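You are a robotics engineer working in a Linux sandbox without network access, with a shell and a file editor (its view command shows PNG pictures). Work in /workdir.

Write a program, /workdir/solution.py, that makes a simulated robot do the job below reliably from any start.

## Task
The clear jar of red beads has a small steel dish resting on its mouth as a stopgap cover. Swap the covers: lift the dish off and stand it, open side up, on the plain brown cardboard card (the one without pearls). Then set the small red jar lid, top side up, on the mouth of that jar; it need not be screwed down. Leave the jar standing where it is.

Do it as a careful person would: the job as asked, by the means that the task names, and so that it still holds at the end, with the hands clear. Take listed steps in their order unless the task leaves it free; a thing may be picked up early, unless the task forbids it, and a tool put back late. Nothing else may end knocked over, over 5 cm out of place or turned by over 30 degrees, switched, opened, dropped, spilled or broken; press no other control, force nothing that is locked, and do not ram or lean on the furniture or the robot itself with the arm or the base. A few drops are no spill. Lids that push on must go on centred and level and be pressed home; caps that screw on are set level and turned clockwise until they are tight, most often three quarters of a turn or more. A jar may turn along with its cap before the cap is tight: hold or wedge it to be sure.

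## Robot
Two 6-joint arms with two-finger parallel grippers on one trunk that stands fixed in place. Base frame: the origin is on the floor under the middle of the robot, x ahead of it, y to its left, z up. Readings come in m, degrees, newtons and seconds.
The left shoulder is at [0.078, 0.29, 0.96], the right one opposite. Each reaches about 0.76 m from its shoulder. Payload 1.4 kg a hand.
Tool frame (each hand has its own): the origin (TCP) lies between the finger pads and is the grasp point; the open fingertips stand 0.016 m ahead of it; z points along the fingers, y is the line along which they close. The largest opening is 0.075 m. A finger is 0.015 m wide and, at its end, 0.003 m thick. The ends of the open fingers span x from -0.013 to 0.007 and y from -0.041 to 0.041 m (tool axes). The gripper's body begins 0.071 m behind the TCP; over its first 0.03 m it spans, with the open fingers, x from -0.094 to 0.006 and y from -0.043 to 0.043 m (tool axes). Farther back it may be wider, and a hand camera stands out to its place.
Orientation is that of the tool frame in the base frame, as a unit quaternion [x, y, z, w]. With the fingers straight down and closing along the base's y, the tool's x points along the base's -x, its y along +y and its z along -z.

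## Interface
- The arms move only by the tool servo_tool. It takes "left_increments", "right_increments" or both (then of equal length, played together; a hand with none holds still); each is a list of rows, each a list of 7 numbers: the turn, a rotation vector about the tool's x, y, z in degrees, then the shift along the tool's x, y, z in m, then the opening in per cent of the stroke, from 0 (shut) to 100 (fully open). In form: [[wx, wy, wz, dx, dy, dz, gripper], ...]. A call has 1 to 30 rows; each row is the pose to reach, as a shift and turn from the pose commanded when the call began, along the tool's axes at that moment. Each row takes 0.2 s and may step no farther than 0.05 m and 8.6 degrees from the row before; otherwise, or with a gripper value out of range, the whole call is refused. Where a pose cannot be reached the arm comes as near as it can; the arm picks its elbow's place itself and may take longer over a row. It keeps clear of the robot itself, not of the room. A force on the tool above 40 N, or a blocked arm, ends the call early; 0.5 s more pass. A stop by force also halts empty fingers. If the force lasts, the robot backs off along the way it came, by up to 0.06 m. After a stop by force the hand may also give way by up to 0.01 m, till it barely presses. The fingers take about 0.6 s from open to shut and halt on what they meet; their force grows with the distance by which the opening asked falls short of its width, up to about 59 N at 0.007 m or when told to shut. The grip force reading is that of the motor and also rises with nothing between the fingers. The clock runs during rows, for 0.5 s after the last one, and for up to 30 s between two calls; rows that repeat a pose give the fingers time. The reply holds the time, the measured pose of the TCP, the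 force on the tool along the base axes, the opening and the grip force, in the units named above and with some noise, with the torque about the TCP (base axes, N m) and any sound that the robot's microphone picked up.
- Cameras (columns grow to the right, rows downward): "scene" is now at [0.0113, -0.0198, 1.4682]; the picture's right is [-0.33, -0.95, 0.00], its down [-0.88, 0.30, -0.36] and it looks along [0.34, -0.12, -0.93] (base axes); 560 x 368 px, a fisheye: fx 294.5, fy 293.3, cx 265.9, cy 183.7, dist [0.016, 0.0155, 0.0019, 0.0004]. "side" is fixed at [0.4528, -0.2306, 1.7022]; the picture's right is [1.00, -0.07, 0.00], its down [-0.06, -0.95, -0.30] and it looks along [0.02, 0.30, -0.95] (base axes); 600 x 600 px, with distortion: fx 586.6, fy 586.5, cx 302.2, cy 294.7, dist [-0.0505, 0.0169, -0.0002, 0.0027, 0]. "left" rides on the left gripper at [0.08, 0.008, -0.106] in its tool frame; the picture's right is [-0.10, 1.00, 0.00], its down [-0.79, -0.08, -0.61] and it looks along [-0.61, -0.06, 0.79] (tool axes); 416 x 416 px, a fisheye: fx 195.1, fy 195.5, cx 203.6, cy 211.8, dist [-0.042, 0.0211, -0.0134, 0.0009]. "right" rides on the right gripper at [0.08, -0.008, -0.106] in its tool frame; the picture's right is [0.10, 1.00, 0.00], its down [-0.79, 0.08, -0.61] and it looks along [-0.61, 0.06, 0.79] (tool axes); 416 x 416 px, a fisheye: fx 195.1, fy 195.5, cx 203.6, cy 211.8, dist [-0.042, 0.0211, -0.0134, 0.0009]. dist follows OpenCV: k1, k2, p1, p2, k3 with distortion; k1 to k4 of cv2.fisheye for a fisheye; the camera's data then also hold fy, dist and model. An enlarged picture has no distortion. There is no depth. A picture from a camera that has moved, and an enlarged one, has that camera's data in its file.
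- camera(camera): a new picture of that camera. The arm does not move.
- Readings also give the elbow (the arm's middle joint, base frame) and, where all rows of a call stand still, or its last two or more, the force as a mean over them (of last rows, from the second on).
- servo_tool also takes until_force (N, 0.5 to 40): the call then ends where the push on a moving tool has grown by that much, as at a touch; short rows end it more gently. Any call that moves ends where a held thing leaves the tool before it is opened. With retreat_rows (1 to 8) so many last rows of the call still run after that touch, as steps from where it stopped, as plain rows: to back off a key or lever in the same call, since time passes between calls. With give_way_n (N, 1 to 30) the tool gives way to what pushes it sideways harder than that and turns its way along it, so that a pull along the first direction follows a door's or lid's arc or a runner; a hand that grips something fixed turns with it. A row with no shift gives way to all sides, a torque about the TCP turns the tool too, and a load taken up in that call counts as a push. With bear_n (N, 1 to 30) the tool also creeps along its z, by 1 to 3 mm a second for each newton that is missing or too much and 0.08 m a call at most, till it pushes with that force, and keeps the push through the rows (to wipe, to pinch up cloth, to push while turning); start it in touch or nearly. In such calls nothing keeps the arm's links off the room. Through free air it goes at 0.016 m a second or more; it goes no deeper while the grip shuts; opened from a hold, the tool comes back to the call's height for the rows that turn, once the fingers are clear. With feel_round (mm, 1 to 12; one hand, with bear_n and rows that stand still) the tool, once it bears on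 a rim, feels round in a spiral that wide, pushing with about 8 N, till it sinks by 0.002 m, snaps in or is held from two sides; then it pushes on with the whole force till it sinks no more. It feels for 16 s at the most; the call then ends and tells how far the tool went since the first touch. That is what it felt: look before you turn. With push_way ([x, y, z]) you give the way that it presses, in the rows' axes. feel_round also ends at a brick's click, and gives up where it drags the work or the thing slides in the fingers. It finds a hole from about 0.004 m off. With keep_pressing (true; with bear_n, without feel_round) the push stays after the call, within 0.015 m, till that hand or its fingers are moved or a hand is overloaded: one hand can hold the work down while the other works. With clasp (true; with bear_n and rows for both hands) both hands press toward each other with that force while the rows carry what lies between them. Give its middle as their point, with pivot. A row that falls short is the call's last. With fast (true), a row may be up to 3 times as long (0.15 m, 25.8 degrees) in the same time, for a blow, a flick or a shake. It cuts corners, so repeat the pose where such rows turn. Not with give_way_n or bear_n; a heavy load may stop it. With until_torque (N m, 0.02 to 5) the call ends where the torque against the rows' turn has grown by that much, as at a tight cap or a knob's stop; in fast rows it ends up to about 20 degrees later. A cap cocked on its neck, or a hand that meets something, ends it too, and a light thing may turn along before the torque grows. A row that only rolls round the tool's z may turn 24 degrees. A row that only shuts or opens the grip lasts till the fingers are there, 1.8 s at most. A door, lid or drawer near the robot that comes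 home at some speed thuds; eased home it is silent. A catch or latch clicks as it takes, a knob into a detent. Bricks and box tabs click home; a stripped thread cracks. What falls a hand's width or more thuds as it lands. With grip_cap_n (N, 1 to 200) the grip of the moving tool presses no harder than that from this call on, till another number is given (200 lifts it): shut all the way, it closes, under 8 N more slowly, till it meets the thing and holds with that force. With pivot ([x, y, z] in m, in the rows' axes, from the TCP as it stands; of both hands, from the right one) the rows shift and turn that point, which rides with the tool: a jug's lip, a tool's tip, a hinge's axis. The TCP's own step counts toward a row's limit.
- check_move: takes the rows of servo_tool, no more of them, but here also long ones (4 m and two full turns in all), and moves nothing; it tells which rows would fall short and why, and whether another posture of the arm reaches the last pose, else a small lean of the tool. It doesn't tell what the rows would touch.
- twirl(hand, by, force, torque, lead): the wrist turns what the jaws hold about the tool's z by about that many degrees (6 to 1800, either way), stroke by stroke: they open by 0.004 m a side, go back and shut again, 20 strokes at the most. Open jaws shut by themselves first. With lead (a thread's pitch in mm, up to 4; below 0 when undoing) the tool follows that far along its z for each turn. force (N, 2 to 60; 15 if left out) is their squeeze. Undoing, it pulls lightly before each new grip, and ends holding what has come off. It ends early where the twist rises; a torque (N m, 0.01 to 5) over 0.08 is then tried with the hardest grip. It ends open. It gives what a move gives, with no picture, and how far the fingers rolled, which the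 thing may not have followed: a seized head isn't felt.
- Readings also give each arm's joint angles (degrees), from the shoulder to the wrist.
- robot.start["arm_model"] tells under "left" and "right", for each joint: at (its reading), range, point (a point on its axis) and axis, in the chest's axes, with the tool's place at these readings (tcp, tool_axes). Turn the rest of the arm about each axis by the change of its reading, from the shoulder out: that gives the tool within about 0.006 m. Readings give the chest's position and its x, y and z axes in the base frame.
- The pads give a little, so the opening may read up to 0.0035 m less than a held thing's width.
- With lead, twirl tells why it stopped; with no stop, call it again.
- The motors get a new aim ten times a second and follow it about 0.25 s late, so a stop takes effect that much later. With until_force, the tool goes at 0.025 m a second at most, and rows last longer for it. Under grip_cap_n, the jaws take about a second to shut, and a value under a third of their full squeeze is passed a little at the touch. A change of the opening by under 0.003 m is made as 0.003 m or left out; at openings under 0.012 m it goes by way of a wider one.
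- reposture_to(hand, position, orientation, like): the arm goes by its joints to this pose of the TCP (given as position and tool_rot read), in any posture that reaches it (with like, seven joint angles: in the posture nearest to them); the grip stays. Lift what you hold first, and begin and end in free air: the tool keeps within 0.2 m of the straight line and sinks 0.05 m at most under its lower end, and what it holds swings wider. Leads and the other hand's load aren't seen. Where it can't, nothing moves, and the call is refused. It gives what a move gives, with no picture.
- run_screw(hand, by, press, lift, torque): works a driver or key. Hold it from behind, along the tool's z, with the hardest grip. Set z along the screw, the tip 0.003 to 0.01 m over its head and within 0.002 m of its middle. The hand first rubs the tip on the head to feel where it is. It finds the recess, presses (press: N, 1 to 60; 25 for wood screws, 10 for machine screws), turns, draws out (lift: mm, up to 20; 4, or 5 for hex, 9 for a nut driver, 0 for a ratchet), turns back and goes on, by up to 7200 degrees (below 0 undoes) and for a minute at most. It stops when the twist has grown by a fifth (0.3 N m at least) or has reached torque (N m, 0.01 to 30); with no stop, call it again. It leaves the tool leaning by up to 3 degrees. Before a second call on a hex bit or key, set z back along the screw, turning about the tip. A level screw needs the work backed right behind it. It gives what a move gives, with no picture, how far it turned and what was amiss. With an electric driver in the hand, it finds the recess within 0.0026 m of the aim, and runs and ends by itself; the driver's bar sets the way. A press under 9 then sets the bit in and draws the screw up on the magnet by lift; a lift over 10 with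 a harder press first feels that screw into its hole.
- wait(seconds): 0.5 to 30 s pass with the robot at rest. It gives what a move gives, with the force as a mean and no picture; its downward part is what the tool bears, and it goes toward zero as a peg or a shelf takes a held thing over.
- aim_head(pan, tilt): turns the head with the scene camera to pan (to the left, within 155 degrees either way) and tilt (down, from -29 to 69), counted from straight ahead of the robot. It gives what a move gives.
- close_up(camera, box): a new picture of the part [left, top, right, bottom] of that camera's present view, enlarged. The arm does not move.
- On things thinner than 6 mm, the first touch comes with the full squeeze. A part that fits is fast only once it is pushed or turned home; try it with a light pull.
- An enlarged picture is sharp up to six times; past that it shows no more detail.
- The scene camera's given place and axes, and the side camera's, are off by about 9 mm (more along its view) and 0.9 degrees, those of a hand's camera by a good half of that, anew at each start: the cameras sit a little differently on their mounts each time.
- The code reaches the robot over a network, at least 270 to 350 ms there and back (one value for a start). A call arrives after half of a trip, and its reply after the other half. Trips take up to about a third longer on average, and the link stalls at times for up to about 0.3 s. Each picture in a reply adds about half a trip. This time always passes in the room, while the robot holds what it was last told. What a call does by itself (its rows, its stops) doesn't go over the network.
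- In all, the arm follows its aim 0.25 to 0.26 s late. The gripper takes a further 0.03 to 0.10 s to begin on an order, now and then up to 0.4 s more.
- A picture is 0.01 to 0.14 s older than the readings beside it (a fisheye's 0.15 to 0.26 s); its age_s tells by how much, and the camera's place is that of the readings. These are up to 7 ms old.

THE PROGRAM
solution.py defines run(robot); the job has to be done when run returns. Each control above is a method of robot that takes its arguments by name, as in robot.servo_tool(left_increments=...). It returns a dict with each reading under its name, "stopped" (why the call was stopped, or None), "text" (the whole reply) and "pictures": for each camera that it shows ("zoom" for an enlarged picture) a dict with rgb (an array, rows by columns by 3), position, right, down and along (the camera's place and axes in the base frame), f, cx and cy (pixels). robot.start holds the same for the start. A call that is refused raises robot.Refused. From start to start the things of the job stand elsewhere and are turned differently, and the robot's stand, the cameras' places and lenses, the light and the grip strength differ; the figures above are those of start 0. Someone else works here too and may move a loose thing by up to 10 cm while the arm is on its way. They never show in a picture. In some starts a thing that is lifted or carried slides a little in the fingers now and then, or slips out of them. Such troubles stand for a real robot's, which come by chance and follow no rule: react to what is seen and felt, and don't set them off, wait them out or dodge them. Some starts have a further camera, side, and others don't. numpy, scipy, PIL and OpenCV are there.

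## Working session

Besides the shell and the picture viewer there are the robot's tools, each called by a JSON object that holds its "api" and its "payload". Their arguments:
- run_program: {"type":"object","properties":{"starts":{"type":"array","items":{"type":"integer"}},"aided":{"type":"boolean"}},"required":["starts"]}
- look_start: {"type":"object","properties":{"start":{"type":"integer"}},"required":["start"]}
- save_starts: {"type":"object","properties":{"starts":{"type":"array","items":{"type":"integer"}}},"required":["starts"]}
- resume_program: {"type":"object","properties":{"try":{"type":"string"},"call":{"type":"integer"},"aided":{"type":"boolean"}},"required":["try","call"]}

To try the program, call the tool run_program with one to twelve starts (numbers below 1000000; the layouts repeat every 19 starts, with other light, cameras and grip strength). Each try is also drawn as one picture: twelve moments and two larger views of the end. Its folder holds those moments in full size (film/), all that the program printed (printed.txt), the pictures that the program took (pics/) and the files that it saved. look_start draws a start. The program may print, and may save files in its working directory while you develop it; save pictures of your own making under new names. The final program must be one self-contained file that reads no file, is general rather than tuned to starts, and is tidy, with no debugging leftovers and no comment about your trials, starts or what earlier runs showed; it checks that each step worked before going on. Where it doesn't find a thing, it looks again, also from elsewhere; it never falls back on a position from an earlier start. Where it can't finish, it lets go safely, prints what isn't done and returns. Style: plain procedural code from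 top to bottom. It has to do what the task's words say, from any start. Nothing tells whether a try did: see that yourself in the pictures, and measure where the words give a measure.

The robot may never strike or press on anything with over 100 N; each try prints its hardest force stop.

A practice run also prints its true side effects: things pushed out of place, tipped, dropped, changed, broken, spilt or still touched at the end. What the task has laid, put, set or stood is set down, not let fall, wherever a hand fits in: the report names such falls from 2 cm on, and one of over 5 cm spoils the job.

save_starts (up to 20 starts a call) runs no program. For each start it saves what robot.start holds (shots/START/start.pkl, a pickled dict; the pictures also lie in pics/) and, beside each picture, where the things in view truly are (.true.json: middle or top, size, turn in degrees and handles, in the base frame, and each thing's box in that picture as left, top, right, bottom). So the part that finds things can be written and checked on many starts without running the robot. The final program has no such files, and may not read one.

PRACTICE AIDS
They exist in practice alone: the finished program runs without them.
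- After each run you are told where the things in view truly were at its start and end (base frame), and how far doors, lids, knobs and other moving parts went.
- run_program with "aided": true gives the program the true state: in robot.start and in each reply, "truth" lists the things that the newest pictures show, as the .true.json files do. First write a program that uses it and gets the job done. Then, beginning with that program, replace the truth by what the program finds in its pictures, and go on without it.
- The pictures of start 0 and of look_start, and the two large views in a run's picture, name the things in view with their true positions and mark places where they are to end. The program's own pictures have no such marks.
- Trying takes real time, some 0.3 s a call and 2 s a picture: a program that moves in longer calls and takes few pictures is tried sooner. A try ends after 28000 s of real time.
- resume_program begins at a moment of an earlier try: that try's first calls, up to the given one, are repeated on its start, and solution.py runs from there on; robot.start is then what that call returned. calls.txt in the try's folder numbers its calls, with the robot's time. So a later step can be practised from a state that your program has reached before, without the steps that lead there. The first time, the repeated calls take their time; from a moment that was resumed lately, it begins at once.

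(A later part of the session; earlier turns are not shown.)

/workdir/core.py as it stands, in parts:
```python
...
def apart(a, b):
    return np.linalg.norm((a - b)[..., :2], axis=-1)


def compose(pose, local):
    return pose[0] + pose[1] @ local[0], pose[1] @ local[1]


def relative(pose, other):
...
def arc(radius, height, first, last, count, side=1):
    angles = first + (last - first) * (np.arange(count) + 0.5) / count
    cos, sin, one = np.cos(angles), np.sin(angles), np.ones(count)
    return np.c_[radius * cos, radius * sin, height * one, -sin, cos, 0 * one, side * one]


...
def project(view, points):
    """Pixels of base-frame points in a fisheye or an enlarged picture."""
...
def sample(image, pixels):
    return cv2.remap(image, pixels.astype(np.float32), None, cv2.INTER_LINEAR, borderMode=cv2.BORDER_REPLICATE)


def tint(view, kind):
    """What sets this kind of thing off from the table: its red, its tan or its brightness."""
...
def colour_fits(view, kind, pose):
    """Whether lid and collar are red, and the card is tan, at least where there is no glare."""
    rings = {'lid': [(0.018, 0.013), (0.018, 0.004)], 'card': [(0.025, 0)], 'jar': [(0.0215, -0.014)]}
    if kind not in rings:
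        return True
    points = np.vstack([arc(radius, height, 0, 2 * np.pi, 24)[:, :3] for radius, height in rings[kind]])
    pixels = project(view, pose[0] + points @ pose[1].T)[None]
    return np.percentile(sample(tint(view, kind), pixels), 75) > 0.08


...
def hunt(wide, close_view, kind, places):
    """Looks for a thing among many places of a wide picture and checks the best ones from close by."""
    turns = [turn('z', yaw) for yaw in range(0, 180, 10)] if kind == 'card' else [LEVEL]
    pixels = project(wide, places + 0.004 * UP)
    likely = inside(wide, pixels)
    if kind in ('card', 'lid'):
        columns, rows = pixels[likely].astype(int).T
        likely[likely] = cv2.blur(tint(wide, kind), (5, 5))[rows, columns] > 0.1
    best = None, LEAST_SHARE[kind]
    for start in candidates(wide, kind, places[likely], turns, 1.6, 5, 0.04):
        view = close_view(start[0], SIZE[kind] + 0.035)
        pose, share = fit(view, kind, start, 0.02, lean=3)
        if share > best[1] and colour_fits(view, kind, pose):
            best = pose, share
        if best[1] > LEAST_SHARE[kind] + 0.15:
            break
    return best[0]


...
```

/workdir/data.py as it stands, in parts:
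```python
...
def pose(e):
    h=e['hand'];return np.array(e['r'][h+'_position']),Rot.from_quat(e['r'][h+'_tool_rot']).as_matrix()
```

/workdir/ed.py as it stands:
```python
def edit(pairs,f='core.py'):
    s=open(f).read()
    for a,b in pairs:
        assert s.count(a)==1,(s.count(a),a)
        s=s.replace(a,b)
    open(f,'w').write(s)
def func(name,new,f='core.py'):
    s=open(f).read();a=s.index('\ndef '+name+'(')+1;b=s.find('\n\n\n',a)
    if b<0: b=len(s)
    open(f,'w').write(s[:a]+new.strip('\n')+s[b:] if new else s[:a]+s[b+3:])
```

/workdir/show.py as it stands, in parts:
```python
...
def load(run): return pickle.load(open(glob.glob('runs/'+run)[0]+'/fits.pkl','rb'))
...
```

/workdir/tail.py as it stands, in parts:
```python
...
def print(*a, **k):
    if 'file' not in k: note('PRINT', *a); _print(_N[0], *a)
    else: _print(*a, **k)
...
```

View /workdir/pics/m.png

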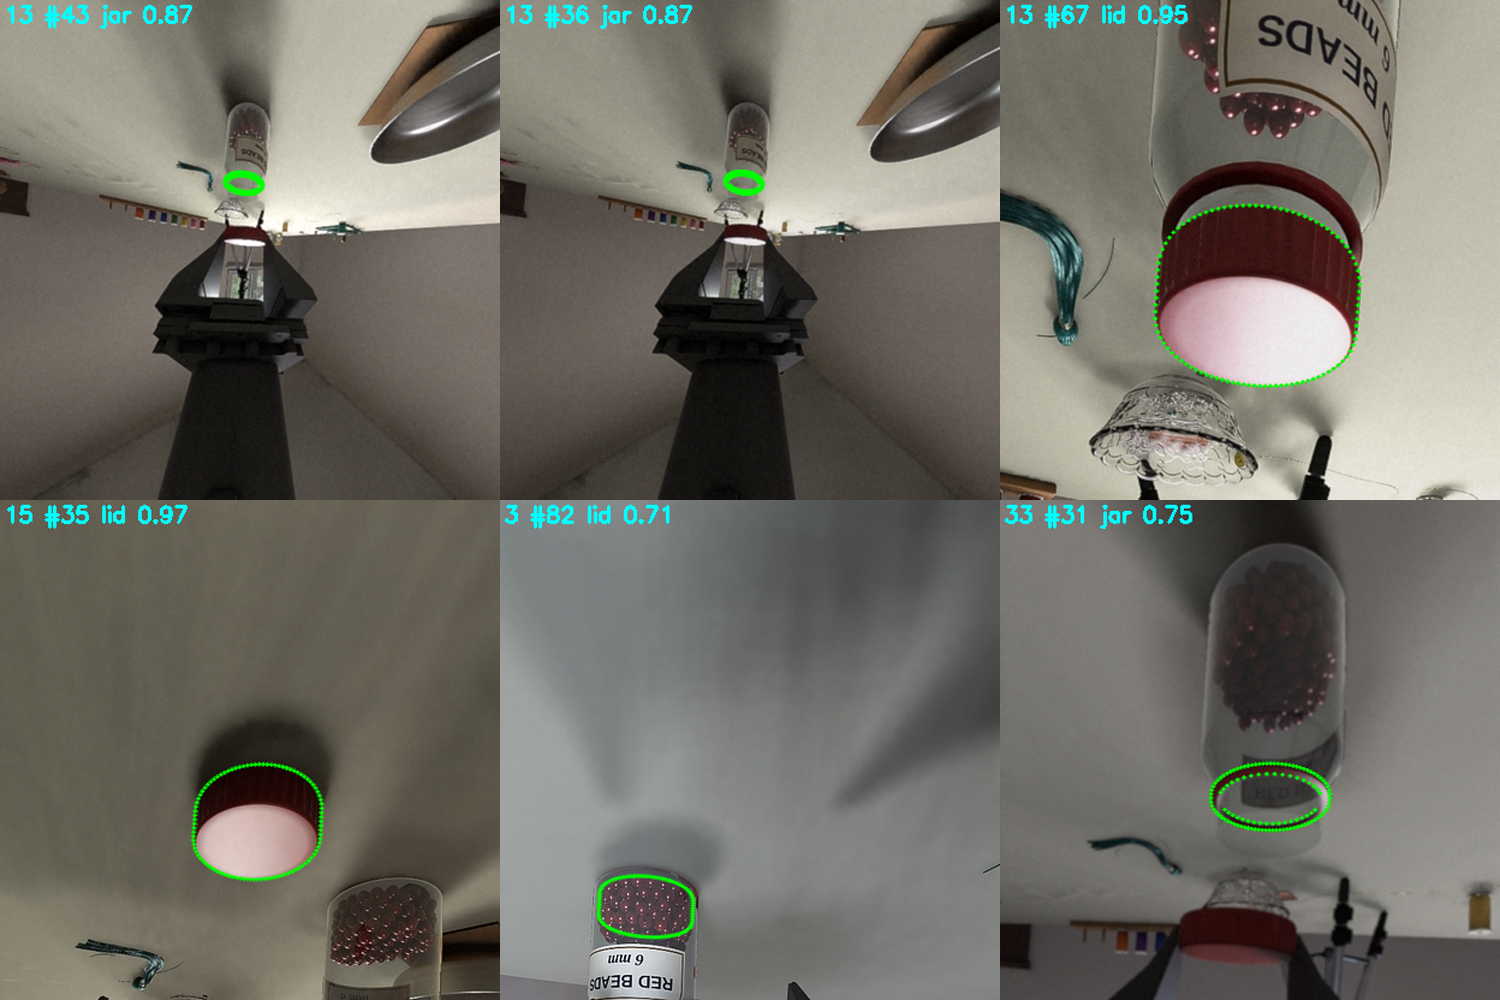

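```bash
cd /workdir && python - <<'E'
from ed import *
edit([(" and colour_fits(view, kind, pose):\n            return pose\n",":\n            return pose\n")])
E
cat > t9.py <<'E'
import glob,pickle,numpy as np,cv2
from core import *
def val(view,kind,pose,ring):
    points = np.vstack([arc(radius, height, 0, 2 * np.pi, 24)[:, :3] for radius, height in ring])
    pixels = project(view, pose[0] + points @ pose[1].T)[None]
    return round(float(np.percentile(sample(tint(view, kind), pixels), 75)),2)
R={}
for f in sorted(glob.glob('runs/01[2356]_*/fits.pkl')):
    for i,e in enumerate(pickle.load(open(f,'rb'))):
        if e['kind']=='lid' and e['share']>.6 and e['who'].startswith(('sight','hunt')) and e.get('truth'):
            ok=apart(e['pose'][0],np.array(e['truth']['centre']))<.03
            R.setdefault((ok,e['who'][:4]),[]).append((val(e['view'],'lid',e['pose'],[(0.021,0.004)]),val(e['view'],'lid',e['pose'],[(0.018, 0.013), (0.018, 0.004)]),round(float(e['share']),2),f[5:16],i))
for k,v in R.items(): print(k,len(v),sorted(v)[:10])
E
python t9.py
```

```text
(np.True_, 'hunt') 49 [(0.35, 0.35, 0.84, '013_start31', 21), (0.35, 0.35, 0.84, '016_start12', 25), (0.35, 0.35, 0.91, '016_start12', 46), (0.35, 0.35, 0.92, '016_start17', 50), (0.35, 0.35, 0.95, '012_start0/', 27), (0.35, 0.35, 0.96, '016_start13', 69), (0.35, 0.35, 0.97, '016_start13', 46), (0.35, 0.35, 0.97, '016_start17', 23), (0.35, 0.35, 0.97, '016_start17', 232), (0.35, 0.35, 0.97, '016_start17', 418)]
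(np.True_, 'sigh') 312 [(0.08, 0.08, 0.65, '012_start3/', 87), (0.11, 0.11, 0.71, '012_start3/', 82), (0.12, 0.12, 0.61, '012_start3/', 83), (0.29, 0.35, 0.89, '012_start0/', 34), (0.32, 0.35, 0.81, '012_start0/', 32), (0.32, 0.35, 0.88, '012_start0/', 33), (0.32, 0.35, 0.89, '015_start17', 30), (0.32, 0.35, 0.91, '012_start0/', 35), (0.33, 0.35, 0.89, '012_start0/', 31), (0.33, 0.35, 0.89, '016_start17', 32)]
(np.False_, 'hunt') 6 [(0.35, 0.35, 0.62, '012_start3/', 81), (0.35, 0.35, 0.62, '016_start13', 41), (0.35, 0.35, 0.64, '016_start13', 111), (0.35, 0.35, 0.65, '016_start13', 64), (0.35, 0.35, 0.68, '016_start13', 30), (0.35, 0.35, 0.71, '016_start13', 29)]
```

```bash
cd /workdir && python - <<'E'
from ed import *
edit([("""    rings = {'lid': [(0.018, 0.013), (0.018, 0.004)], 'card': [(0.025, 0)], 'jar': [(0.0215, -0.014)]}
    if kind not in rings:
        return True
    points = np.vstack([arc(radius, height, 0, 2 * np.pi, 24)[:, :3] for radius, height in rings[kind]])
""","""    rings = {'lid': (0.021, 0.004), 'card': (0.025, 0), 'jar': (0.0215, -0.014)}
    if kind not in rings:
        return True
    points = arc(*rings[kind], 0, 2 * np.pi, 24)[:, :3]
""")])
E
cat core.py tail.py > solution.py; python -c "import solution"; rm -f notes.txt
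```

```text
(no output)
```

{"api": "run_program", "payload": {"starts": [114,122,124,126,127,130,132,115,116,121,129,131]}}

```text
start 114: the program ran to its end; ended at 159 s after 108 calls; force stops 0; side effects: none; picture: runs/021_start114/film.png
truly, at the start (base frame, m): steel dish middle [0.576, 0.026, 0.865], turned -131.0 degrees; plain winding card middle [0.428, 0.139, 0.761], turned -42.0 degrees; jar lid middle [0.706, -0.157, 0.766], turned -45.0 degrees; red bead jar middle [0.576, 0.026, 0.804], turned -131.0 degrees; teal floss reel middle [0.413, 0.421, 0.786], turned -45.0 degrees; teal floss middle [0.488, 0.376, 0.761]; winder spindle middle [0.396, 0.523, 0.784], turned to 0.0 degrees (shut 0.0, open 360.0)
truly, at the end (base frame, m): steel dish middle [0.429, 0.141, 0.779], turned -144.0 degrees; plain winding card middle [0.428, 0.14, 0.761], turned -42.0 degrees; jar lid middle [0.576, 0.025, 0.848], turned -25.0 degrees; red bead jar middle [0.576, 0.025, 0.804], turned -130.0 degrees; teal floss reel middle [0.413, 0.421, 0.786], turned -45.0 degrees; winder crank middle [0.337, 0.582, 0.781], turned to 0.0 degrees (shut 0.0, open 360.0); winder spindle middle [0.396, 0.523, 0.784], turned to 0.0 degrees (shut 0.0, open 360.0); teal floss middle [0.488, 0.376, 0.761]; thimble middle [0.449, 0.647, 0.771], turned -45.0 degrees
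truly, parts that move: winder spindle turns from 0 (shut) to 360 (open) degrees: 0 at the start, 0 to 0 on the way, 0 at the end; winder crank turns from 0 (shut) to 360 (open) degrees: 0 at the start, 0 to 0 on the way, 0 at the end; upper front lock turns from 0 (shut) to 80 (open) degrees: -0 at the start, -0 to -0 on the way, -0 at the end; lower front lock turns from 0 (shut) to 80 (open) degrees: -0 at the start, -0 to -0 on the way, -0 at the end; front leg foot section slides from 0 (shut) to 150 (open) mm: -0 at the start, -0 to -0 on the way, -0 at the end; front leg section slides from 0 (shut) to 150 (open) mm: -0 at the start, -0 to -0 on the way, -0 at the end; front tripod leg turns from -1 (shut) to 16 (open) degrees: -0 at the start, -0 to -0 on the way, -0 at the end; front leg brace turns from -2 (shut) to 60 (open) degrees: 0 at the start, 0 to 0 on the way, 0 at the end
108 Done: the dish stands on the card and the lid sits on the jar.

start 122: the program ran to its end; ended at 203 s after 145 calls; force stops 0; side effects: none; picture: runs/021_start122/film.png
truly, at the start (base frame, m): steel dish middle [0.532, -0.085, 0.865], turned 102.0 degrees; plain winding card middle [0.474, 0.19, 0.761], turned 69.0 degrees; jar lid middle [0.68, -0.185, 0.766], turned -45.0 degrees; red bead jar middle [0.532, -0.085, 0.804], turned 102.0 degrees; teal floss middle [0.382, 0.34, 0.761]; teal floss reel middle [0.307, 0.385, 0.786], turned -45.0 degrees; upper front lock middle [0.643, 0.265, 0.831], turned to -0.0 degrees (shut 0.0, open 80.0); lower front lock middle [0.638, 0.259, 0.805], turned to -0.0 degrees (shut 0.0, open 80.0); front leg section middle [0.658, 0.281, 0.867], slid to -0.0 (shut 0.0, open 0.15); front leg foot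 section middle [0.654, 0.275, 0.846], slid to -0.0 (shut 0.0, open 0.15); front tripod leg middle [0.67, 0.294, 0.919], turned to -0.0 degrees (shut -1.0, open 16.0); front leg brace middle [0.68, 0.303, 0.846], turned to 0.0 degrees (shut -2.0, open 60.0); winder spindle middle [0.29, 0.488, 0.784], turned to 0.0 degrees (shut 0.0, open 360.0); gold thread reel middle [0.538, 0.431, 0.786], turned -45.0 degrees
truly, at the end (base frame, m): steel dish middle [0.477, 0.188, 0.779], turned 114.0 degrees; plain winding card middle [0.474, 0.19, 0.761], turned 69.0 degrees; jar lid middle [0.517, -0.078, 0.848], turned -29.0 degrees; red bead jar middle [0.517, -0.078, 0.804], turned 103.0 degrees; teal floss reel middle [0.307, 0.385, 0.786], turned -45.0 degrees; winder spindle middle [0.29, 0.488, 0.784], turned to 0.0 degrees (shut 0.0, open 360.0); winder crank middle [0.231, 0.547, 0.781], turned to 0.0 degrees (shut 0.0, open 360.0); teal floss middle [0.382, 0.34, 0.761]; thimble middle [0.343, 0.612, 0.771], turned -45.0 degrees; gold thread reel middle [0.538, 0.431, 0.786], turned -45.0 degrees; teaspoon middle [0.378, 0.675, 0.767], turned -33.0 degrees; gold thread middle [0.549, 0.428, 0.76]
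truly, parts that move: upper front lock turns from 0 (shut) to 80 (open) degrees: -0 at the start, -0 to -0 on the way, -0 at the end; lower front lock turns from 0 (shut) to 80 (open) degrees: -0 at the start, -0 to -0 on the way, -0 at the end; front leg section slides from 0 (shut) to 150 (open) mm: -0 at the start, -0 to -0 on the way, -0 at the end; front leg foot section slides from 0 (shut) to 150 (open) mm: -0 at the start, -0 to -0 on the way, -0 at the end; front tripod leg turns from -1 (shut) to 16 (open) degrees: -0 at the start, -0 to -0 on the way, -0 at the end; front leg brace turns from -2 (shut) to 60 (open) degrees: 0 at the start, 0 to 0 on the way, 0 at the end; winder spindle turns from 0 (shut) to 360 (open) degrees: 0 at the start, 0 to 0 on the way, 0 at the end; winder crank turns from 0 (shut) to 360 (open) degrees: 0 at the start, 0 to 0 on the way, 0 at the end
107 the lid does not sit level and down on the neck
145 Done: the dish stands on the card and the lid sits on the jar.

start 124: the program ran to its end; ended at 156 s after 101 calls; force stops 0; side effects: none; picture: runs/021_start124/film.png
truly, at the start (base frame, m): steel dish middle [0.569, 0.119, 0.865], turned -90.0 degrees; plain winding card middle [0.298, 0.321, 0.761], turned -178.0 degrees; jar lid middle [0.646, -0.009, 0.766], turned -45.0 degrees; red bead jar middle [0.569, 0.119, 0.804], turned -90.0 degrees; teal floss middle [0.347, 0.517, 0.761]; teal floss reel middle [0.272, 0.562, 0.786], turned -45.0 degrees; upper front lock middle [0.608, 0.441, 0.831], turned to -0.0 degrees (shut 0.0, open 80.0); lower front lock middle [0.603, 0.435, 0.805], turned to -0.0 degrees (shut 0.0, open 80.0); front leg foot section middle [0.618, 0.452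, 0.846], slid to -0.0 (shut 0.0, open 0.15); front tripod leg middle [0.635, 0.471, 0.919], turned to -0.0 degrees (shut -1.0, open 16.0); front leg brace middle [0.644, 0.48, 0.846], turned to 0.0 degrees (shut -2.0, open 60.0); glass bowl middle [0.69, 0.352, 0.784], turned -45.0 degrees; tilt lock knob middle [0.652, 0.513, 1.096], turned to 0.0 degrees (shut 0.0, open 120.0); tripod middle [0.672, 0.509, 0.951], turned -45.0 degrees; tassel floss middle [0.703, 0.212, 0.763]; gold thread reel middle [0.503, 0.608, 0.786], turned -45.0 degrees
truly, at the end (base frame, m): steel dish middle [0.301, 0.316, 0.779], turned -39.0 degrees; plain winding card middle [0.298, 0.321, 0.761], turned -178.0 degrees; jar lid middle [0.569, 0.12, 0.848], turned -31.0 degrees; red bead jar middle [0.569, 0.12, 0.804], turned -90.0 degrees; teal floss reel middle [0.272, 0.562, 0.786], turned -45.0 degrees; teal floss middle [0.347, 0.517, 0.761]; winder spindle middle [0.255, 0.665, 0.784], turned to 0.0 degrees (shut 0.0, open 360.0); winder crank middle [0.196, 0.724, 0.781], turned to 0.0 degrees (shut 0.0, open 360.0); gold thread reel middle [0.503, 0.608, 0.786], turned -45.0 degrees; front tripod leg middle [0.635, 0.471, 0.919], turned to -0.0 degrees (shut -1.0, open 16.0); gold thread middle [0.514, 0.605, 0.76]; tilt lock knob middle [0.652, 0.513, 1.096], turned to 0.0 degrees (shut 0.0, open 120.0)
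truly, parts that move: upper front lock turns from 0 (shut) to 80 (open) degrees: -0 at the start, -0 to -0 on the way, -0 at the end; lower front lock turns from 0 (shut) to 80 (open) degrees: -0 at the start, -0 to -0 on the way, -0 at the end; front leg foot section slides from 0 (shut) to 150 (open) mm: -0 at the start, -0 to -0 on the way, -0 at the end; front tripod leg turns from -1 (shut) to 16 (open) degrees: -0 at the start, -0 to -0 on the way, -0 at the end; front leg brace turns from -2 (shut) to 60 (open) degrees: 0 at the start, 0 to 0 on the way, 0 at the end; tilt lock knob turns from 0 (shut) to 120 (open) degrees: 0 at the start, 0 to 0 on the way, 0 at the end; winder spindle turns from 0 (shut) to 360 (open) degrees: 0 at the start, 0 to 0 on the way, 0 at the end; winder crank turns from 0 (shut) to 360 (open) degrees: 0 at the start, 0 to 0 on the way, 0 at the end
101 Done: the dish stands on the card and the lid sits on the jar.

start 126: the program ran to its end; ended at 150 s after 109 calls; force stops 0; side effects: none; picture: runs/021_start126/film.png
truly, at the start (base frame, m): steel dish middle [0.465, -0.04, 0.865], turned 28.0 degrees; plain winding card middle [0.412, 0.281, 0.761], turned -121.0 degrees; jar lid middle [0.551, -0.056, 0.766], turned -45.0 degrees; red bead jar middle [0.465, -0.04, 0.804], turned 28.0 degrees; teal floss middle [0.311, 0.411, 0.761]; upper front lock middle [0.573, 0.335, 0.831], turned to -0.0 degrees (shut 0.0, open 80.0); front leg section middle [0.587, 0.352, 0.867], slid to -0.0 (shut 0.0, open 0.15); lower front lock middle [0.567, 0.329, 0.805], turned to -0.0 degrees (shut 0.0, open 80.0); front tripod leg middle [0.6, 0.365, 0.919], turned to -0.0 degrees (shut -1.0, open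 16.0); front leg foot section middle [0.583, 0.346, 0.846], slid to -0.0 (shut 0.0, open 0.15); teal floss reel middle [0.237, 0.456, 0.786], turned -45.0 degrees; front leg brace middle [0.609, 0.374, 0.846], turned to 0.0 degrees (shut -2.0, open 60.0); tilt lock knob middle [0.616, 0.407, 1.096], turned to 0.0 degrees (shut 0.0, open 120.0); tripod middle [0.636, 0.403, 0.951], turned -45.0 degrees; floss strand middle [0.65, 0.13, 0.76]; glass bowl middle [0.655, 0.246, 0.784], turned -45.0 degrees
truly, at the end (base frame, m): steel dish middle [0.411, 0.283, 0.779], turned 50.0 degrees; plain winding card middle [0.412, 0.281, 0.761], turned -121.0 degrees; jar lid middle [0.451, -0.048, 0.848], turned -57.0 degrees; red bead jar middle [0.451, -0.048, 0.804], turned 28.0 degrees; teal floss reel middle [0.237, 0.456, 0.786], turned -45.0 degrees; teal floss middle [0.311, 0.411, 0.761]; winder spindle middle [0.219, 0.559, 0.784], turned to 0.0 degrees (shut 0.0, open 360.0); winder crank middle [0.16, 0.618, 0.781], turned to 0.0 degrees (shut 0.0, open 360.0); gold thread reel middle [0.468, 0.502, 0.786], turned -45.0 degrees; thimble middle [0.272, 0.682, 0.771], turned -45.0 degrees; gold thread middle [0.479, 0.499, 0.76]; front tripod leg middle [0.6, 0.365, 0.919], turned to -0.0 degrees (shut -1.0, open 16.0); tilt lock knob middle [0.616, 0.407, 1.096], turned to 0.0 degrees (shut 0.0, open 120.0); front leg section middle [0.587, 0.352, 0.867], slid to -0.0 (shut 0.0, open 0.15); upper front lock middle [0.573, 0.335, 0.831], turned to -0.0 degrees (shut 0.0, open 80.0); front leg foot section middle [0.583, 0.346, 0.846], slid to -0.0 (shut 0.0, open 0.15)
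truly, parts that move: upper front lock turns from 0 (shut) to 80 (open) degrees: -0 at the start, -0 to -0 on the way, -0 at the end; front leg section slides from 0 (shut) to 150 (open) mm: -0 at the start, -0 to -0 on the way, -0 at the end; lower front lock turns from 0 (shut) to 80 (open) degrees: -0 at the start, -0 to -0 on the way, -0 at the end; front tripod leg turns from -1 (shut) to 16 (open) degrees: -0 at the start, -0 to -0 on the way, -0 at the end; front leg foot section slides from 0 (shut) to 150 (open) mm: -0 at the start, -0 to -0 on the way, -0 at the end; front leg brace turns from -2 (shut) to 60 (open) degrees: 0 at the start, 0 to 0 on the way, 0 at the end; tilt lock knob turns from 0 (shut) to 120 (open) degrees: 0 at the start, 0 to 0 on the way, 0 at the end; winder spindle turns from 0 (shut) to 360 (open) degrees: 0 at the start, 0 to 0 on the way, 0 at the end
109 Done: the dish stands on the card and the lid sits on the jar.

start 127: the program ran to its end; ended at 281 s after 217 calls; force stops 0; side effects: none; picture: runs/021_start127/film.png
truly, at the start (base frame, m): steel dish middle [0.654, 0.031, 0.865], turned -100.0 degrees; plain winding card middle [0.52, 0.148, 0.761], turned 132.0 degrees; jar lid middle [0.6, -0.149, 0.766], turned -90.0 degrees; red bead jar middle [0.654, 0.031, 0.804], turned -100.0 degrees
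truly, at the end (base frame, m): steel dish middle [0.521, 0.149, 0.779], turned -125.0 degrees; plain winding card middle [0.52, 0.148, 0.761], turned 132.0 degrees; jar lid middle [0.656, 0.032, 0.848], turned -80.0 degrees; red bead jar middle [0.656, 0.032, 0.804], turned -99.0 degrees
217 Done: the dish stands on the card and the lid sits on the jar.

start 130: the program ran to its end; ended at 228 s after 176 calls; force stops 0; side effects: none; picture: runs/021_start130/film.png
truly, at the start (base frame, m): steel dish middle [0.549, 0.052, 0.865], turned -32.0 degrees; plain winding card middle [0.37, 0.268, 0.761], turned -152.0 degrees; jar lid middle [0.633, -0.018, 0.766], turned -45.0 degrees; red bead jar middle [0.549, 0.052, 0.804], turned -32.0 degrees; teal floss middle [0.347, 0.446, 0.761]; teal floss reel middle [0.272, 0.491, 0.786], turned -45.0 degrees; upper front lock middle [0.608, 0.37, 0.831], turned to -0.0 degrees (shut 0.0, open 80.0); front tripod leg middle [0.635, 0.4, 0.919], turned to -0.0 degrees (shut -1.0, open 16.0); front leg section middle [0.623, 0.387, 0.867], slid to -0.0 (shut 0.0, open 0.15); lower front lock middle [0.603, 0.364, 0.805], turned to -0.0 degrees (shut 0.0, open 80.0); front leg foot section middle [0.618, 0.381, 0.846], slid to -0.0 (shut 0.0, open 0.15)
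truly, at the end (base frame, m): steel dish middle [0.369, 0.267, 0.779], turned -18.0 degrees; plain winding card middle [0.37, 0.268, 0.761], turned -152.0 degrees; jar lid middle [0.547, 0.052, 0.848], turned -75.0 degrees; red bead jar middle [0.547, 0.052, 0.804], turned -32.0 degrees; teal floss reel middle [0.272, 0.491, 0.786], turned -45.0 degrees; teal floss middle [0.347, 0.446, 0.761]; winder spindle middle [0.255, 0.594, 0.784], turned to 0.0 degrees (shut 0.0, open 360.0); winder crank middle [0.196, 0.653, 0.781], turned to 0.0 degrees (shut 0.0, open 360.0); gold thread reel middle [0.503, 0.537, 0.786], turned -45.0 degrees; gold thread middle [0.514, 0.534, 0.76]; front tripod leg middle [0.635, 0.4, 0.919], turned to -0.0 degrees (shut -1.0, open 16.0); front leg section middle [0.623, 0.387, 0.867], slid to -0.0 (shut 0.0, open 0.15); tilt lock knob middle [0.652, 0.442, 1.096], turned to 0.0 degrees (shut 0.0, open 120.0); upper front lock middle [0.608, 0.37, 0.831], turned to -0.0 degrees (shut 0.0, open 80.0); front leg foot section middle [0.618, 0.381, 0.846], slid to -0.0 (shut 0.0, open 0.15); lower front lock middle [0.603, 0.364, 0.805], turned to -0.0 degrees (shut 0.0, open 80.0)
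truly, parts that move: upper front lock turns from 0 (shut) to 80 (open) degrees: -0 at the start, -0 to -0 on the way, -0 at the end; front tripod leg turns from -1 (shut) to 16 (open) degrees: -0 at the start, -0 to -0 on the way, -0 at the end; front leg section slides from 0 (shut) to 150 (open) mm: -0 at the start, -0 to -0 on the way, -0 at the end; lower front lock turns from 0 (shut) to 80 (open) degrees: -0 at the start, -0 to -0 on the way, -0 at the end; front leg foot section slides from 0 (shut) to 150 (open) mm: -0 at the start, -0 to -0 on the way, -0 at the end; winder spindle turns from 0 (shut) to 360 (open) degrees: 0 at the start, 0 to 0 on the way, 0 at the end; winder crank turns from 0 (shut) to 360 (open) degrees: 0 at the start, 0 to 0 on the way, 0 at the end; tilt lock knob turns from 0 (shut) to 120 (open) degrees: 0 at the start, 0 to 0 on the way, 0 at the end
50 the dish is not where it was
176 Done: the dish stands on the card and the lid sits on the jar.

start 132: the program ran to its end; ended at 142 s after 110 calls; force stops 0; side effects: none; picture: runs/021_start132/film.png
truly, at the start (base frame, m): steel dish middle [0.577, 0.184, 0.865], turned 16.0 degrees; plain winding card middle [0.344, 0.163, 0.761], turned 177.0 degrees; jar lid middle [0.628, 0.048, 0.766], turned -45.0 degrees; red bead jar middle [0.577, 0.184, 0.804], turned 16.0 degrees; teal floss middle [0.346, 0.517, 0.761]; teal floss reel middle [0.272, 0.562, 0.786], turned -45.0 degrees; upper front lock middle [0.608, 0.441, 0.831], turned to -0.0 degrees (shut 0.0, open 80.0); front tripod leg middle [0.635, 0.471, 0.919], turned to -0.0 degrees (shut -1.0, open 16.0); front leg section middle [0.623, 0.458, 0.867], slid to -0.0 (shut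 0.0, open 0.15); front leg foot section middle [0.618, 0.452, 0.846], slid to -0.0 (shut 0.0, open 0.15); lower front lock middle [0.602, 0.435, 0.805], turned to -0.0 degrees (shut 0.0, open 80.0); tilt lock knob middle [0.652, 0.513, 1.096], turned to 0.0 degrees (shut 0.0, open 120.0)
truly, at the end (base frame, m): steel dish middle [0.347, 0.162, 0.779], turned 10.0 degrees; plain winding card middle [0.344, 0.163, 0.761], turned 177.0 degrees; jar lid middle [0.576, 0.185, 0.848], turned -35.0 degrees; red bead jar middle [0.576, 0.185, 0.804], turned 16.0 degrees; teal floss reel middle [0.272, 0.562, 0.786], turned -45.0 degrees; teal floss middle [0.346, 0.517, 0.761]; winder spindle middle [0.254, 0.665, 0.784], turned to 0.0 degrees (shut 0.0, open 360.0); winder crank middle [0.195, 0.724, 0.781], turned to 0.0 degrees (shut 0.0, open 360.0); gold thread reel middle [0.503, 0.608, 0.786], turned -45.0 degrees; front tripod leg middle [0.635, 0.471, 0.919], turned to -0.0 degrees (shut -1.0, open 16.0); front leg section middle [0.623, 0.458, 0.867], slid to -0.0 (shut 0.0, open 0.15); upper front lock middle [0.608, 0.441, 0.831], turned to -0.0 degrees (shut 0.0, open 80.0); front leg foot section middle [0.618, 0.452, 0.846], slid to -0.0 (shut 0.0, open 0.15); gold thread middle [0.514, 0.605, 0.76]; lower front lock middle [0.602, 0.435, 0.805], turned to -0.0 degrees (shut 0.0, open 80.0); tilt lock knob middle [0.652, 0.513, 1.096], turned to 0.0 degrees (shut 0.0, open 120.0)
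truly, parts that move: upper front lock turns from 0 (shut) to 80 (open) degrees: -0 at the start, -0 to -0 on the way, -0 at the end; front tripod leg turns from -1 (shut) to 16 (open) degrees: -0 at the start, -0 to -0 on the way, -0 at the end; front leg section slides from 0 (shut) to 150 (open) mm: -0 at the start, -0 to -0 on the way, -0 at the end; front leg foot section slides from 0 (shut) to 150 (open) mm: -0 at the start, -0 to -0 on the way, -0 at the end; lower front lock turns from 0 (shut) to 80 (open) degrees: -0 at the start, -0 to -0 on the way, -0 at the end; tilt lock knob turns from 0 (shut) to 120 (open) degrees: 0 at the start, 0 to 0 on the way, 0 at the end; winder spindle turns from 0 (shut) to 360 (open) degrees: 0 at the start, 0 to 0 on the way, 0 at the end; winder crank turns from 0 (shut) to 360 (open) degrees: 0 at the start, 0 to 0 on the way, 0 at the end
110 Done: the dish stands on the card and the lid sits on the jar.

start 115: the program ran to its end; ended at 138 s after 108 calls; force stops 0; side effects: none; picture: runs/021_start115/film.png
truly, at the start (base frame, m): steel dish middle [0.501, -0.037, 0.865], turned 1.0 degrees; plain winding card middle [0.463, 0.166, 0.761], turned -117.0 degrees; jar lid middle [0.612, -0.179, 0.766], turned -45.0 degrees; red bead jar middle [0.501, -0.037, 0.804], turned 1.0 degrees; teal floss reel middle [0.307, 0.385, 0.786], turned -45.0 degrees; teal floss middle [0.382, 0.34, 0.761]
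truly, at the end (base frame, m): steel dish middle [0.466, 0.164, 0.779], turned 25.0 degrees; plain winding card middle [0.463, 0.166, 0.761], turned -117.0 degrees; jar lid middle [0.499, -0.037, 0.848], turned -27.0 degrees; red bead jar middle [0.499, -0.037, 0.804], turned 1.0 degrees; teal floss reel middle [0.307, 0.385, 0.786], turned -45.0 degrees; winder spindle middle [0.29, 0.488, 0.784], turned to 0.0 degrees (shut 0.0, open 360.0); winder crank middle [0.231, 0.547, 0.781], turned to 0.0 degrees (shut 0.0, open 360.0); teal floss middle [0.382, 0.34, 0.761]; thimble middle [0.343, 0.612, 0.771], turned -45.0 degrees; teaspoon middle [0.378, 0.675, 0.767], turned -33.0 degrees; gold thread reel middle [0.538, 0.431, 0.786], turned -45.0 degrees; gold thread middle [0.549, 0.428, 0.76]
truly, parts that move: winder spindle turns from 0 (shut) to 360 (open) degrees: 0 at the start, 0 to 0 on the way, 0 at the end; winder crank turns from 0 (shut) to 360 (open) degrees: 0 at the start, 0 to 0 on the way, 0 at the end; upper front lock turns from 0 (shut) to 80 (open) degrees: -0 at the start, -0 to -0 on the way, -0 at the end; front leg section slides from 0 (shut) to 150 (open) mm: -0 at the start, -0 to -0 on the way, -0 at the end; front leg foot section slides from 0 (shut) to 150 (open) mm: -0 at the start, -0 to -0 on the way, -0 at the end; lower front lock turns from 0 (shut) to 80 (open) degrees: -0 at the start, -0 to -0 on the way, -0 at the end; front tripod leg turns from -1 (shut) to 16 (open) degrees: -0 at the start, -0 to -0 on the way, -0 at the end; front leg brace turns from -2 (shut) to 60 (open) degrees: 0 at the start, 0 to 0 on the way, 0 at the end
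108 Done: the dish stands on the card and the lid sits on the jar.

start 116: the program ran to its end; ended at 310 s after 221 calls; force stops 0; side effects: red jar was pushed out of place; picture: runs/021_start116/film.png
truly, at the start (base frame, m): steel dish middle [0.363, 0.011, 0.865], turned -10.0 degrees; plain winding card middle [0.327, 0.157, 0.761], turned -139.0 degrees; jar lid middle [0.572, -0.148, 0.766], turned -45.0 degrees; red bead jar middle [0.363, 0.011, 0.804], turned -11.0 degrees; upper front lock middle [0.537, 0.3, 0.831], turned to -0.0 degrees (shut 0.0, open 80.0); front tripod leg middle [0.564, 0.329, 0.919], turned to -0.0 degrees (shut -1.0, open 16.0); front leg section middle [0.552, 0.316, 0.867], slid to -0.0 (shut 0.0, open 0.15); front leg foot section middle [0.548, 0.31, 0.846], slid to -0.0 (shut 0.0, open 0.15); lower front lock middle [0.532, 0.294, 0.805], turned to -0.0 degrees (shut 0.0, open 80.0); teal floss middle [0.276, 0.376, 0.761]; front leg brace middle [0.574, 0.338, 0.846], turned to 0.0 degrees (shut -2.0, open 60.0); tilt lock knob middle [0.581, 0.371, 1.096], turned to 0.0 degrees (shut 0.0, open 120.0); teal floss reel middle [0.202, 0.421, 0.786], turned -45.0 degrees; tripod middle [0.601, 0.368, 0.951], turned -45.0 degrees; glass bowl middle [0.619, 0.21, 0.784], turned -45.0 degrees; pan head middle [0.603, 0.37, 1.083], turned to -0.0 degrees (shut 0.0, open 90.0)
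truly, at the end (base frame, m): steel dish middle [0.326, 0.161, 0.779], turned 9.0 degrees; plain winding card middle [0.327, 0.157, 0.761], turned -139.0 degrees; jar lid middle [0.34, 0.059, 0.848], turned -22.0 degrees; red bead jar middle [0.34, 0.059, 0.804], turned -15.0 degrees; teal floss reel middle [0.202, 0.421, 0.786], turned -45.0 degrees; teal floss middle [0.276, 0.376, 0.761]; winder spindle middle [0.184, 0.523, 0.784], turned to 0.0 degrees (shut 0.0, open 360.0); winder crank middle [0.125, 0.582, 0.781], turned to 0.0 degrees (shut 0.0, open 360.0); gold thread reel middle [0.432, 0.466, 0.786], turned -45.0 degrees; gold thread middle [0.443, 0.464, 0.76]; thimble middle [0.237, 0.647, 0.771], turned -45.0 degrees; front tripod leg middle [0.564, 0.329, 0.919], turned to -0.0 degrees (shut -1.0, open 16.0); tilt lock knob middle [0.581, 0.371, 1.096], turned to 0.0 degrees (shut 0.0, open 120.0); front leg section middle [0.552, 0.316, 0.867], slid to -0.0 (shut 0.0, open 0.15); left tripod leg middle [0.586, 0.423, 0.919], turned to -0.0 degrees (shut -1.0, open 16.0); tripod middle [0.601, 0.368, 0.951], turned -45.0 degrees
truly, parts that move: upper front lock turns from 0 (shut) to 80 (open) degrees: -0 at the start, -0 to -0 on the way, -0 at the end; front tripod leg turns from -1 (shut) to 16 (open) degrees: -0 at the start, -0 to -0 on the way, -0 at the end; front leg section slides from 0 (shut) to 150 (open) mm: -0 at the start, -0 to -0 on the way, -0 at the end; front leg foot section slides from 0 (shut) to 150 (open) mm: -0 at the start, -0 to -0 on the way, -0 at the end; lower front lock turns from 0 (shut) to 80 (open) degrees: -0 at the start, -0 to -0 on the way, -0 at the end; front leg brace turns from -2 (shut) to 60 (open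) degrees: 0 at the start, 0 to 0 on the way, 0 at the end; tilt lock knob turns from 0 (shut) to 120 (open) degrees: 0 at the start, 0 to 0 on the way, 0 at the end; pan head turns from 0 (shut) to 90 (open) degrees: -0 at the start, -0 to -0 on the way, -0 at the end
104 the lid does not sit level and down on the neck
134 the lid is not to be seen on the jar
155 the left arm stopped: stopped in row 5 (left hand): the held thing left the tool; the commanded pose is now the measured one
157 the lid slipped out of the fingers
190 the lid is not to be seen on the jar
219 the lid is not to be seen on the jar
221 Not done: the dish is on the card, but the lid is not on the jar.

start 121: the program ran to its end; ended at 144 s after 113 calls; force stops 0; side effects: none; picture: runs/021_start121/film.png
truly, at the start (base frame, m): steel dish middle [0.51, -0.084, 0.865], turned -18.0 degrees; plain winding card middle [0.275, 0.186, 0.761], turned -143.0 degrees; jar lid middle [0.526, -0.195, 0.766], turned -45.0 degrees; red bead jar middle [0.51, -0.084, 0.804], turned -18.0 degrees; teal floss middle [0.311, 0.34, 0.761]; teal floss reel middle [0.237, 0.385, 0.786], turned -45.0 degrees; upper front lock middle [0.573, 0.265, 0.831], turned to -0.0 degrees (shut 0.0, open 80.0); front tripod leg middle [0.6, 0.294, 0.919], turned to -0.0 degrees (shut -1.0, open 16.0); front leg section middle [0.587, 0.281, 0.867], slid to -0.0 (shut 0.0, open 0.15); front leg foot section middle [0.583, 0.275, 0.846], slid to -0.0 (shut 0.0, open 0.15); lower front lock middle [0.567, 0.259, 0.805], turned to -0.0 degrees (shut 0.0, open 80.0); tilt lock knob middle [0.616, 0.336, 1.096], turned to 0.0 degrees (shut 0.0, open 120.0)
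truly, at the end (base frame, m): steel dish middle [0.28, 0.187, 0.779], turned 14.0 degrees; plain winding card middle [0.275, 0.186, 0.761], turned -143.0 degrees; jar lid middle [0.51, -0.084, 0.848], turned -72.0 degrees; red bead jar middle [0.51, -0.084, 0.804], turned -18.0 degrees; teal floss reel middle [0.237, 0.385, 0.786], turned -45.0 degrees; winder spindle middle [0.219, 0.488, 0.784], turned to 0.0 degrees (shut 0.0, open 360.0); winder crank middle [0.16, 0.547, 0.781], turned to 0.0 degrees (shut 0.0, open 360.0); teal floss middle [0.311, 0.34, 0.761]; thimble middle [0.272, 0.612, 0.771], turned -45.0 degrees; gold thread reel middle [0.468, 0.431, 0.786], turned -45.0 degrees; teaspoon middle [0.307, 0.675, 0.767], turned -33.0 degrees; gold thread middle [0.479, 0.428, 0.76]; tilt lock knob middle [0.616, 0.336, 1.096], turned to 0.0 degrees (shut 0.0, open 120.0); front tripod leg middle [0.6, 0.294, 0.919], turned to -0.0 degrees (shut -1.0, open 16.0); left tripod leg middle [0.621, 0.388, 0.919], turned to -0.0 degrees (shut -1.0, open 16.0); jar lid middle [0.455, 0.731, 0.845], turned -13.0 degrees
truly, parts that move: upper front lock turns from 0 (shut) to 80 (open) degrees: -0 at the start, -0 to -0 on the way, -0 at the end; front tripod leg turns from -1 (shut) to 16 (open) degrees: -0 at the start, -0 to -0 on the way, -0 at the end; front leg section slides from 0 (shut) to 150 (open) mm: -0 at the start, -0 to -0 on the way, -0 at the end; front leg foot section slides from 0 (shut) to 150 (open) mm: -0 at the start, -0 to -0 on the way, -0 at the end; lower front lock turns from 0 (shut) to 80 (open) degrees: -0 at the start, -0 to -0 on the way, -0 at the end; tilt lock knob turns from 0 (shut) to 120 (open) degrees: 0 at the start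, 0 to 0 on the way, 0 at the end; winder spindle turns from 0 (shut) to 360 (open) degrees: 0 at the start, 0 to 0 on the way, 0 at the end; winder crank turns from 0 (shut) to 360 (open) degrees: 0 at the start, 0 to 0 on the way, 0 at the end
113 Done: the dish stands on the card and the lid sits on the jar.

start 129: the program ran to its end; ended at 143 s after 109 calls; force stops 0; side effects: none; picture: runs/021_start129/film.png
truly, at the start (base frame, m): steel dish middle [0.509, -0.059, 0.865], turned 167.0 degrees; plain winding card middle [0.436, 0.021, 0.761], turned -52.0 degrees; jar lid middle [0.627, -0.203, 0.766], turned -45.0 degrees; red bead jar middle [0.509, -0.059, 0.804], turned 167.0 degrees; teal floss middle [0.311, 0.34, 0.761]; upper front lock middle [0.573, 0.264, 0.831], turned to -0.0 degrees (shut 0.0, open 80.0); teal floss reel middle [0.237, 0.385, 0.786], turned -45.0 degrees; front leg section middle [0.587, 0.281, 0.867], slid to -0.0 (shut 0.0, open 0.15); lower front lock middle [0.567, 0.258, 0.805], turned to -0.0 degrees (shut 0.0, open 80.0); front leg foot section middle [0.583, 0.275, 0.846], slid to -0.0 (shut 0.0, open 0.15); front tripod leg middle [0.6, 0.294, 0.919], turned to -0.0 degrees (shut -1.0, open 16.0); front leg brace middle [0.609, 0.303, 0.846], turned to 0.0 degrees (shut -2.0, open 60.0); tripod middle [0.636, 0.332, 0.951], turned -45.0 degrees; tilt lock knob middle [0.616, 0.336, 1.096], turned to 0.0 degrees (shut 0.0, open 120.0); gold thread reel middle [0.468, 0.431, 0.786], turned -45.0 degrees; glass bowl middle [0.655, 0.175, 0.784], turned -45.0 degrees
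truly, at the end (base frame, m): steel dish middle [0.435, 0.018, 0.779], turned 169.0 degrees; plain winding card middle [0.436, 0.021, 0.761], turned -52.0 degrees; jar lid middle [0.51, -0.061, 0.848], turned -26.0 degrees; red bead jar middle [0.51, -0.061, 0.804], turned 166.0 degrees; teal floss reel middle [0.237, 0.385, 0.786], turned -45.0 degrees; winder spindle middle [0.219, 0.488, 0.784], turned to 0.0 degrees (shut 0.0, open 360.0); winder crank middle [0.16, 0.547, 0.781], turned to 0.0 degrees (shut 0.0, open 360.0); teal floss middle [0.311, 0.34, 0.761]; thimble middle [0.272, 0.612, 0.771], turned -45.0 degrees; gold thread reel middle [0.468, 0.431, 0.786], turned -45.0 degrees; gold thread middle [0.479, 0.428, 0.76]; teaspoon middle [0.308, 0.675, 0.767], turned -33.0 degrees; tilt lock knob middle [0.616, 0.336, 1.096], turned to 0.0 degrees (shut 0.0, open 120.0); front tripod leg middle [0.6, 0.294, 0.919], turned to -0.0 degrees (shut -1.0, open 16.0); left tripod leg middle [0.622, 0.388, 0.919], turned to -0.0 degrees (shut -1.0, open 16.0); front leg section middle [0.587, 0.281, 0.867], slid to -0.0 (shut 0.0, open 0.15)
truly, parts that move: upper front lock turns from 0 (shut) to 80 (open) degrees: -0 at the start, -0 to -0 on the way, -0 at the end; front leg section slides from 0 (shut) to 150 (open) mm: -0 at the start, -0 to -0 on the way, -0 at the end; lower front lock turns from 0 (shut) to 80 (open) degrees: -0 at the start, -0 to -0 on the way, -0 at the end; front leg foot section slides from 0 (shut) to 150 (open) mm: -0 at the start, -0 to -0 on the way, -0 at the end; front tripod leg turns from -1 (shut) to 16 (open) degrees: -0 at the start, -0 to -0 on the way, -0 at the end; front leg brace turns from -2 (shut) to 60 (open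) degrees: 0 at the start, 0 to 0 on the way, 0 at the end; tilt lock knob turns from 0 (shut) to 120 (open) degrees: 0 at the start, 0 to 0 on the way, 0 at the end; winder spindle turns from 0 (shut) to 360 (open) degrees: 0 at the start, 0 to 0 on the way, 0 at the end
109 Done: the dish stands on the card and the lid sits on the jar.

start 131: the program ran to its end; ended at 325 s after 251 calls; force stops 0; side effects: red jar/cap was dropped, not set down; picture: runs/021_start131/film.png
truly, at the start (base frame, m): steel dish middle [0.45, 0.071, 0.865], turned 104.0 degrees; plain winding card middle [0.405, 0.245, 0.761], turned -37.0 degrees; jar lid middle [0.633, -0.138, 0.766], turned -45.0 degrees; red bead jar middle [0.45, 0.071, 0.804], turned 104.0 degrees; teal floss middle [0.347, 0.376, 0.761]; teal floss reel middle [0.272, 0.421, 0.786], turned -45.0 degrees; upper front lock middle [0.608, 0.3, 0.831], turned to -0.0 degrees (shut 0.0, open 80.0); front leg section middle [0.623, 0.316, 0.867], slid to -0.0 (shut 0.0, open 0.15); front tripod leg middle [0.635, 0.329, 0.919], turned to -0.0 degrees (shut -1.0, open 16.0); front leg foot section middle [0.618, 0.31, 0.846], slid to -0.0 (shut 0.0, open 0.15); lower front lock middle [0.603, 0.294, 0.805], turned to -0.0 degrees (shut 0.0, open 80.0); winder spindle middle [0.255, 0.523, 0.784], turned to 0.0 degrees (shut 0.0, open 360.0); gold thread reel middle [0.503, 0.466, 0.786], turned -45.0 degrees; front leg brace middle [0.644, 0.338, 0.846], turned to 0.0 degrees (shut -2.0, open 60.0); gold thread middle [0.514, 0.464, 0.76]; tilt lock knob middle [0.652, 0.371, 1.096], turned to 0.0 degrees (shut 0.0, open 120.0)
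truly, at the end (base frame, m): steel dish middle [0.404, 0.247, 0.779], turned 130.0 degrees; plain winding card middle [0.405, 0.245, 0.761], turned -37.0 degrees; jar lid middle [0.487, 0.084, 0.848], turned -15.0 degrees; red bead jar middle [0.487, 0.084, 0.804], turned 104.0 degrees; teal floss reel middle [0.272, 0.421, 0.786], turned -45.0 degrees; winder spindle middle [0.255, 0.523, 0.784], turned to 0.0 degrees (shut 0.0, open 360.0); winder crank middle [0.196, 0.582, 0.781], turned to 0.0 degrees (shut 0.0, open 360.0); teal floss middle [0.347, 0.376, 0.761]; thimble middle [0.308, 0.647, 0.771], turned -45.0 degrees; gold thread reel middle [0.503, 0.466, 0.786], turned -45.0 degrees; gold thread middle [0.514, 0.464, 0.76]; teaspoon middle [0.343, 0.711, 0.767], turned -33.0 degrees; front tripod leg middle [0.635, 0.329, 0.919], turned to -0.0 degrees (shut -1.0, open 16.0); tilt lock knob middle [0.652, 0.371, 1.096], turned to 0.0 degrees (shut 0.0, open 120.0); front leg section middle [0.623, 0.316, 0.867], slid to -0.0 (shut 0.0, open 0.15)
truly, parts that move: upper front lock turns from 0 (shut) to 80 (open) degrees: -0 at the start, -0 to -0 on the way, -0 at the end; front leg section slides from 0 (shut) to 150 (open) mm: -0 at the start, -0 to -0 on the way, -0 at the end; front tripod leg turns from -1 (shut) to 16 (open) degrees: -0 at the start, -0 to -0 on the way, -0 at the end; front leg foot section slides from 0 (shut) to 150 (open) mm: -0 at the start, -0 to -0 on the way, -0 at the end; lower front lock turns from 0 (shut) to 80 (open) degrees: -0 at the start, -0 to -0 on the way, -0 at the end; winder spindle turns from 0 (shut) to 360 (open) degrees: 0 at the start, 0 to 0 on the way, 0 at the end; front leg brace turns from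 -2 (shut) to 60 (open) degrees: 0 at the start, 0 to 0 on the way, 0 at the end; tilt lock knob turns from 0 (shut) to 120 (open) degrees: 0 at the start, 0 to 0 on the way, 0 at the end
107 the lid does not sit level and down on the neck
142 the lid is not to be seen on the jar
172 the lid is not to be seen on the jar
219 the lid is not to be seen on the jar
249 the lid is not to be seen on the jar
251 Not done: the dish is on the card, but the lid is not on the jar.
```

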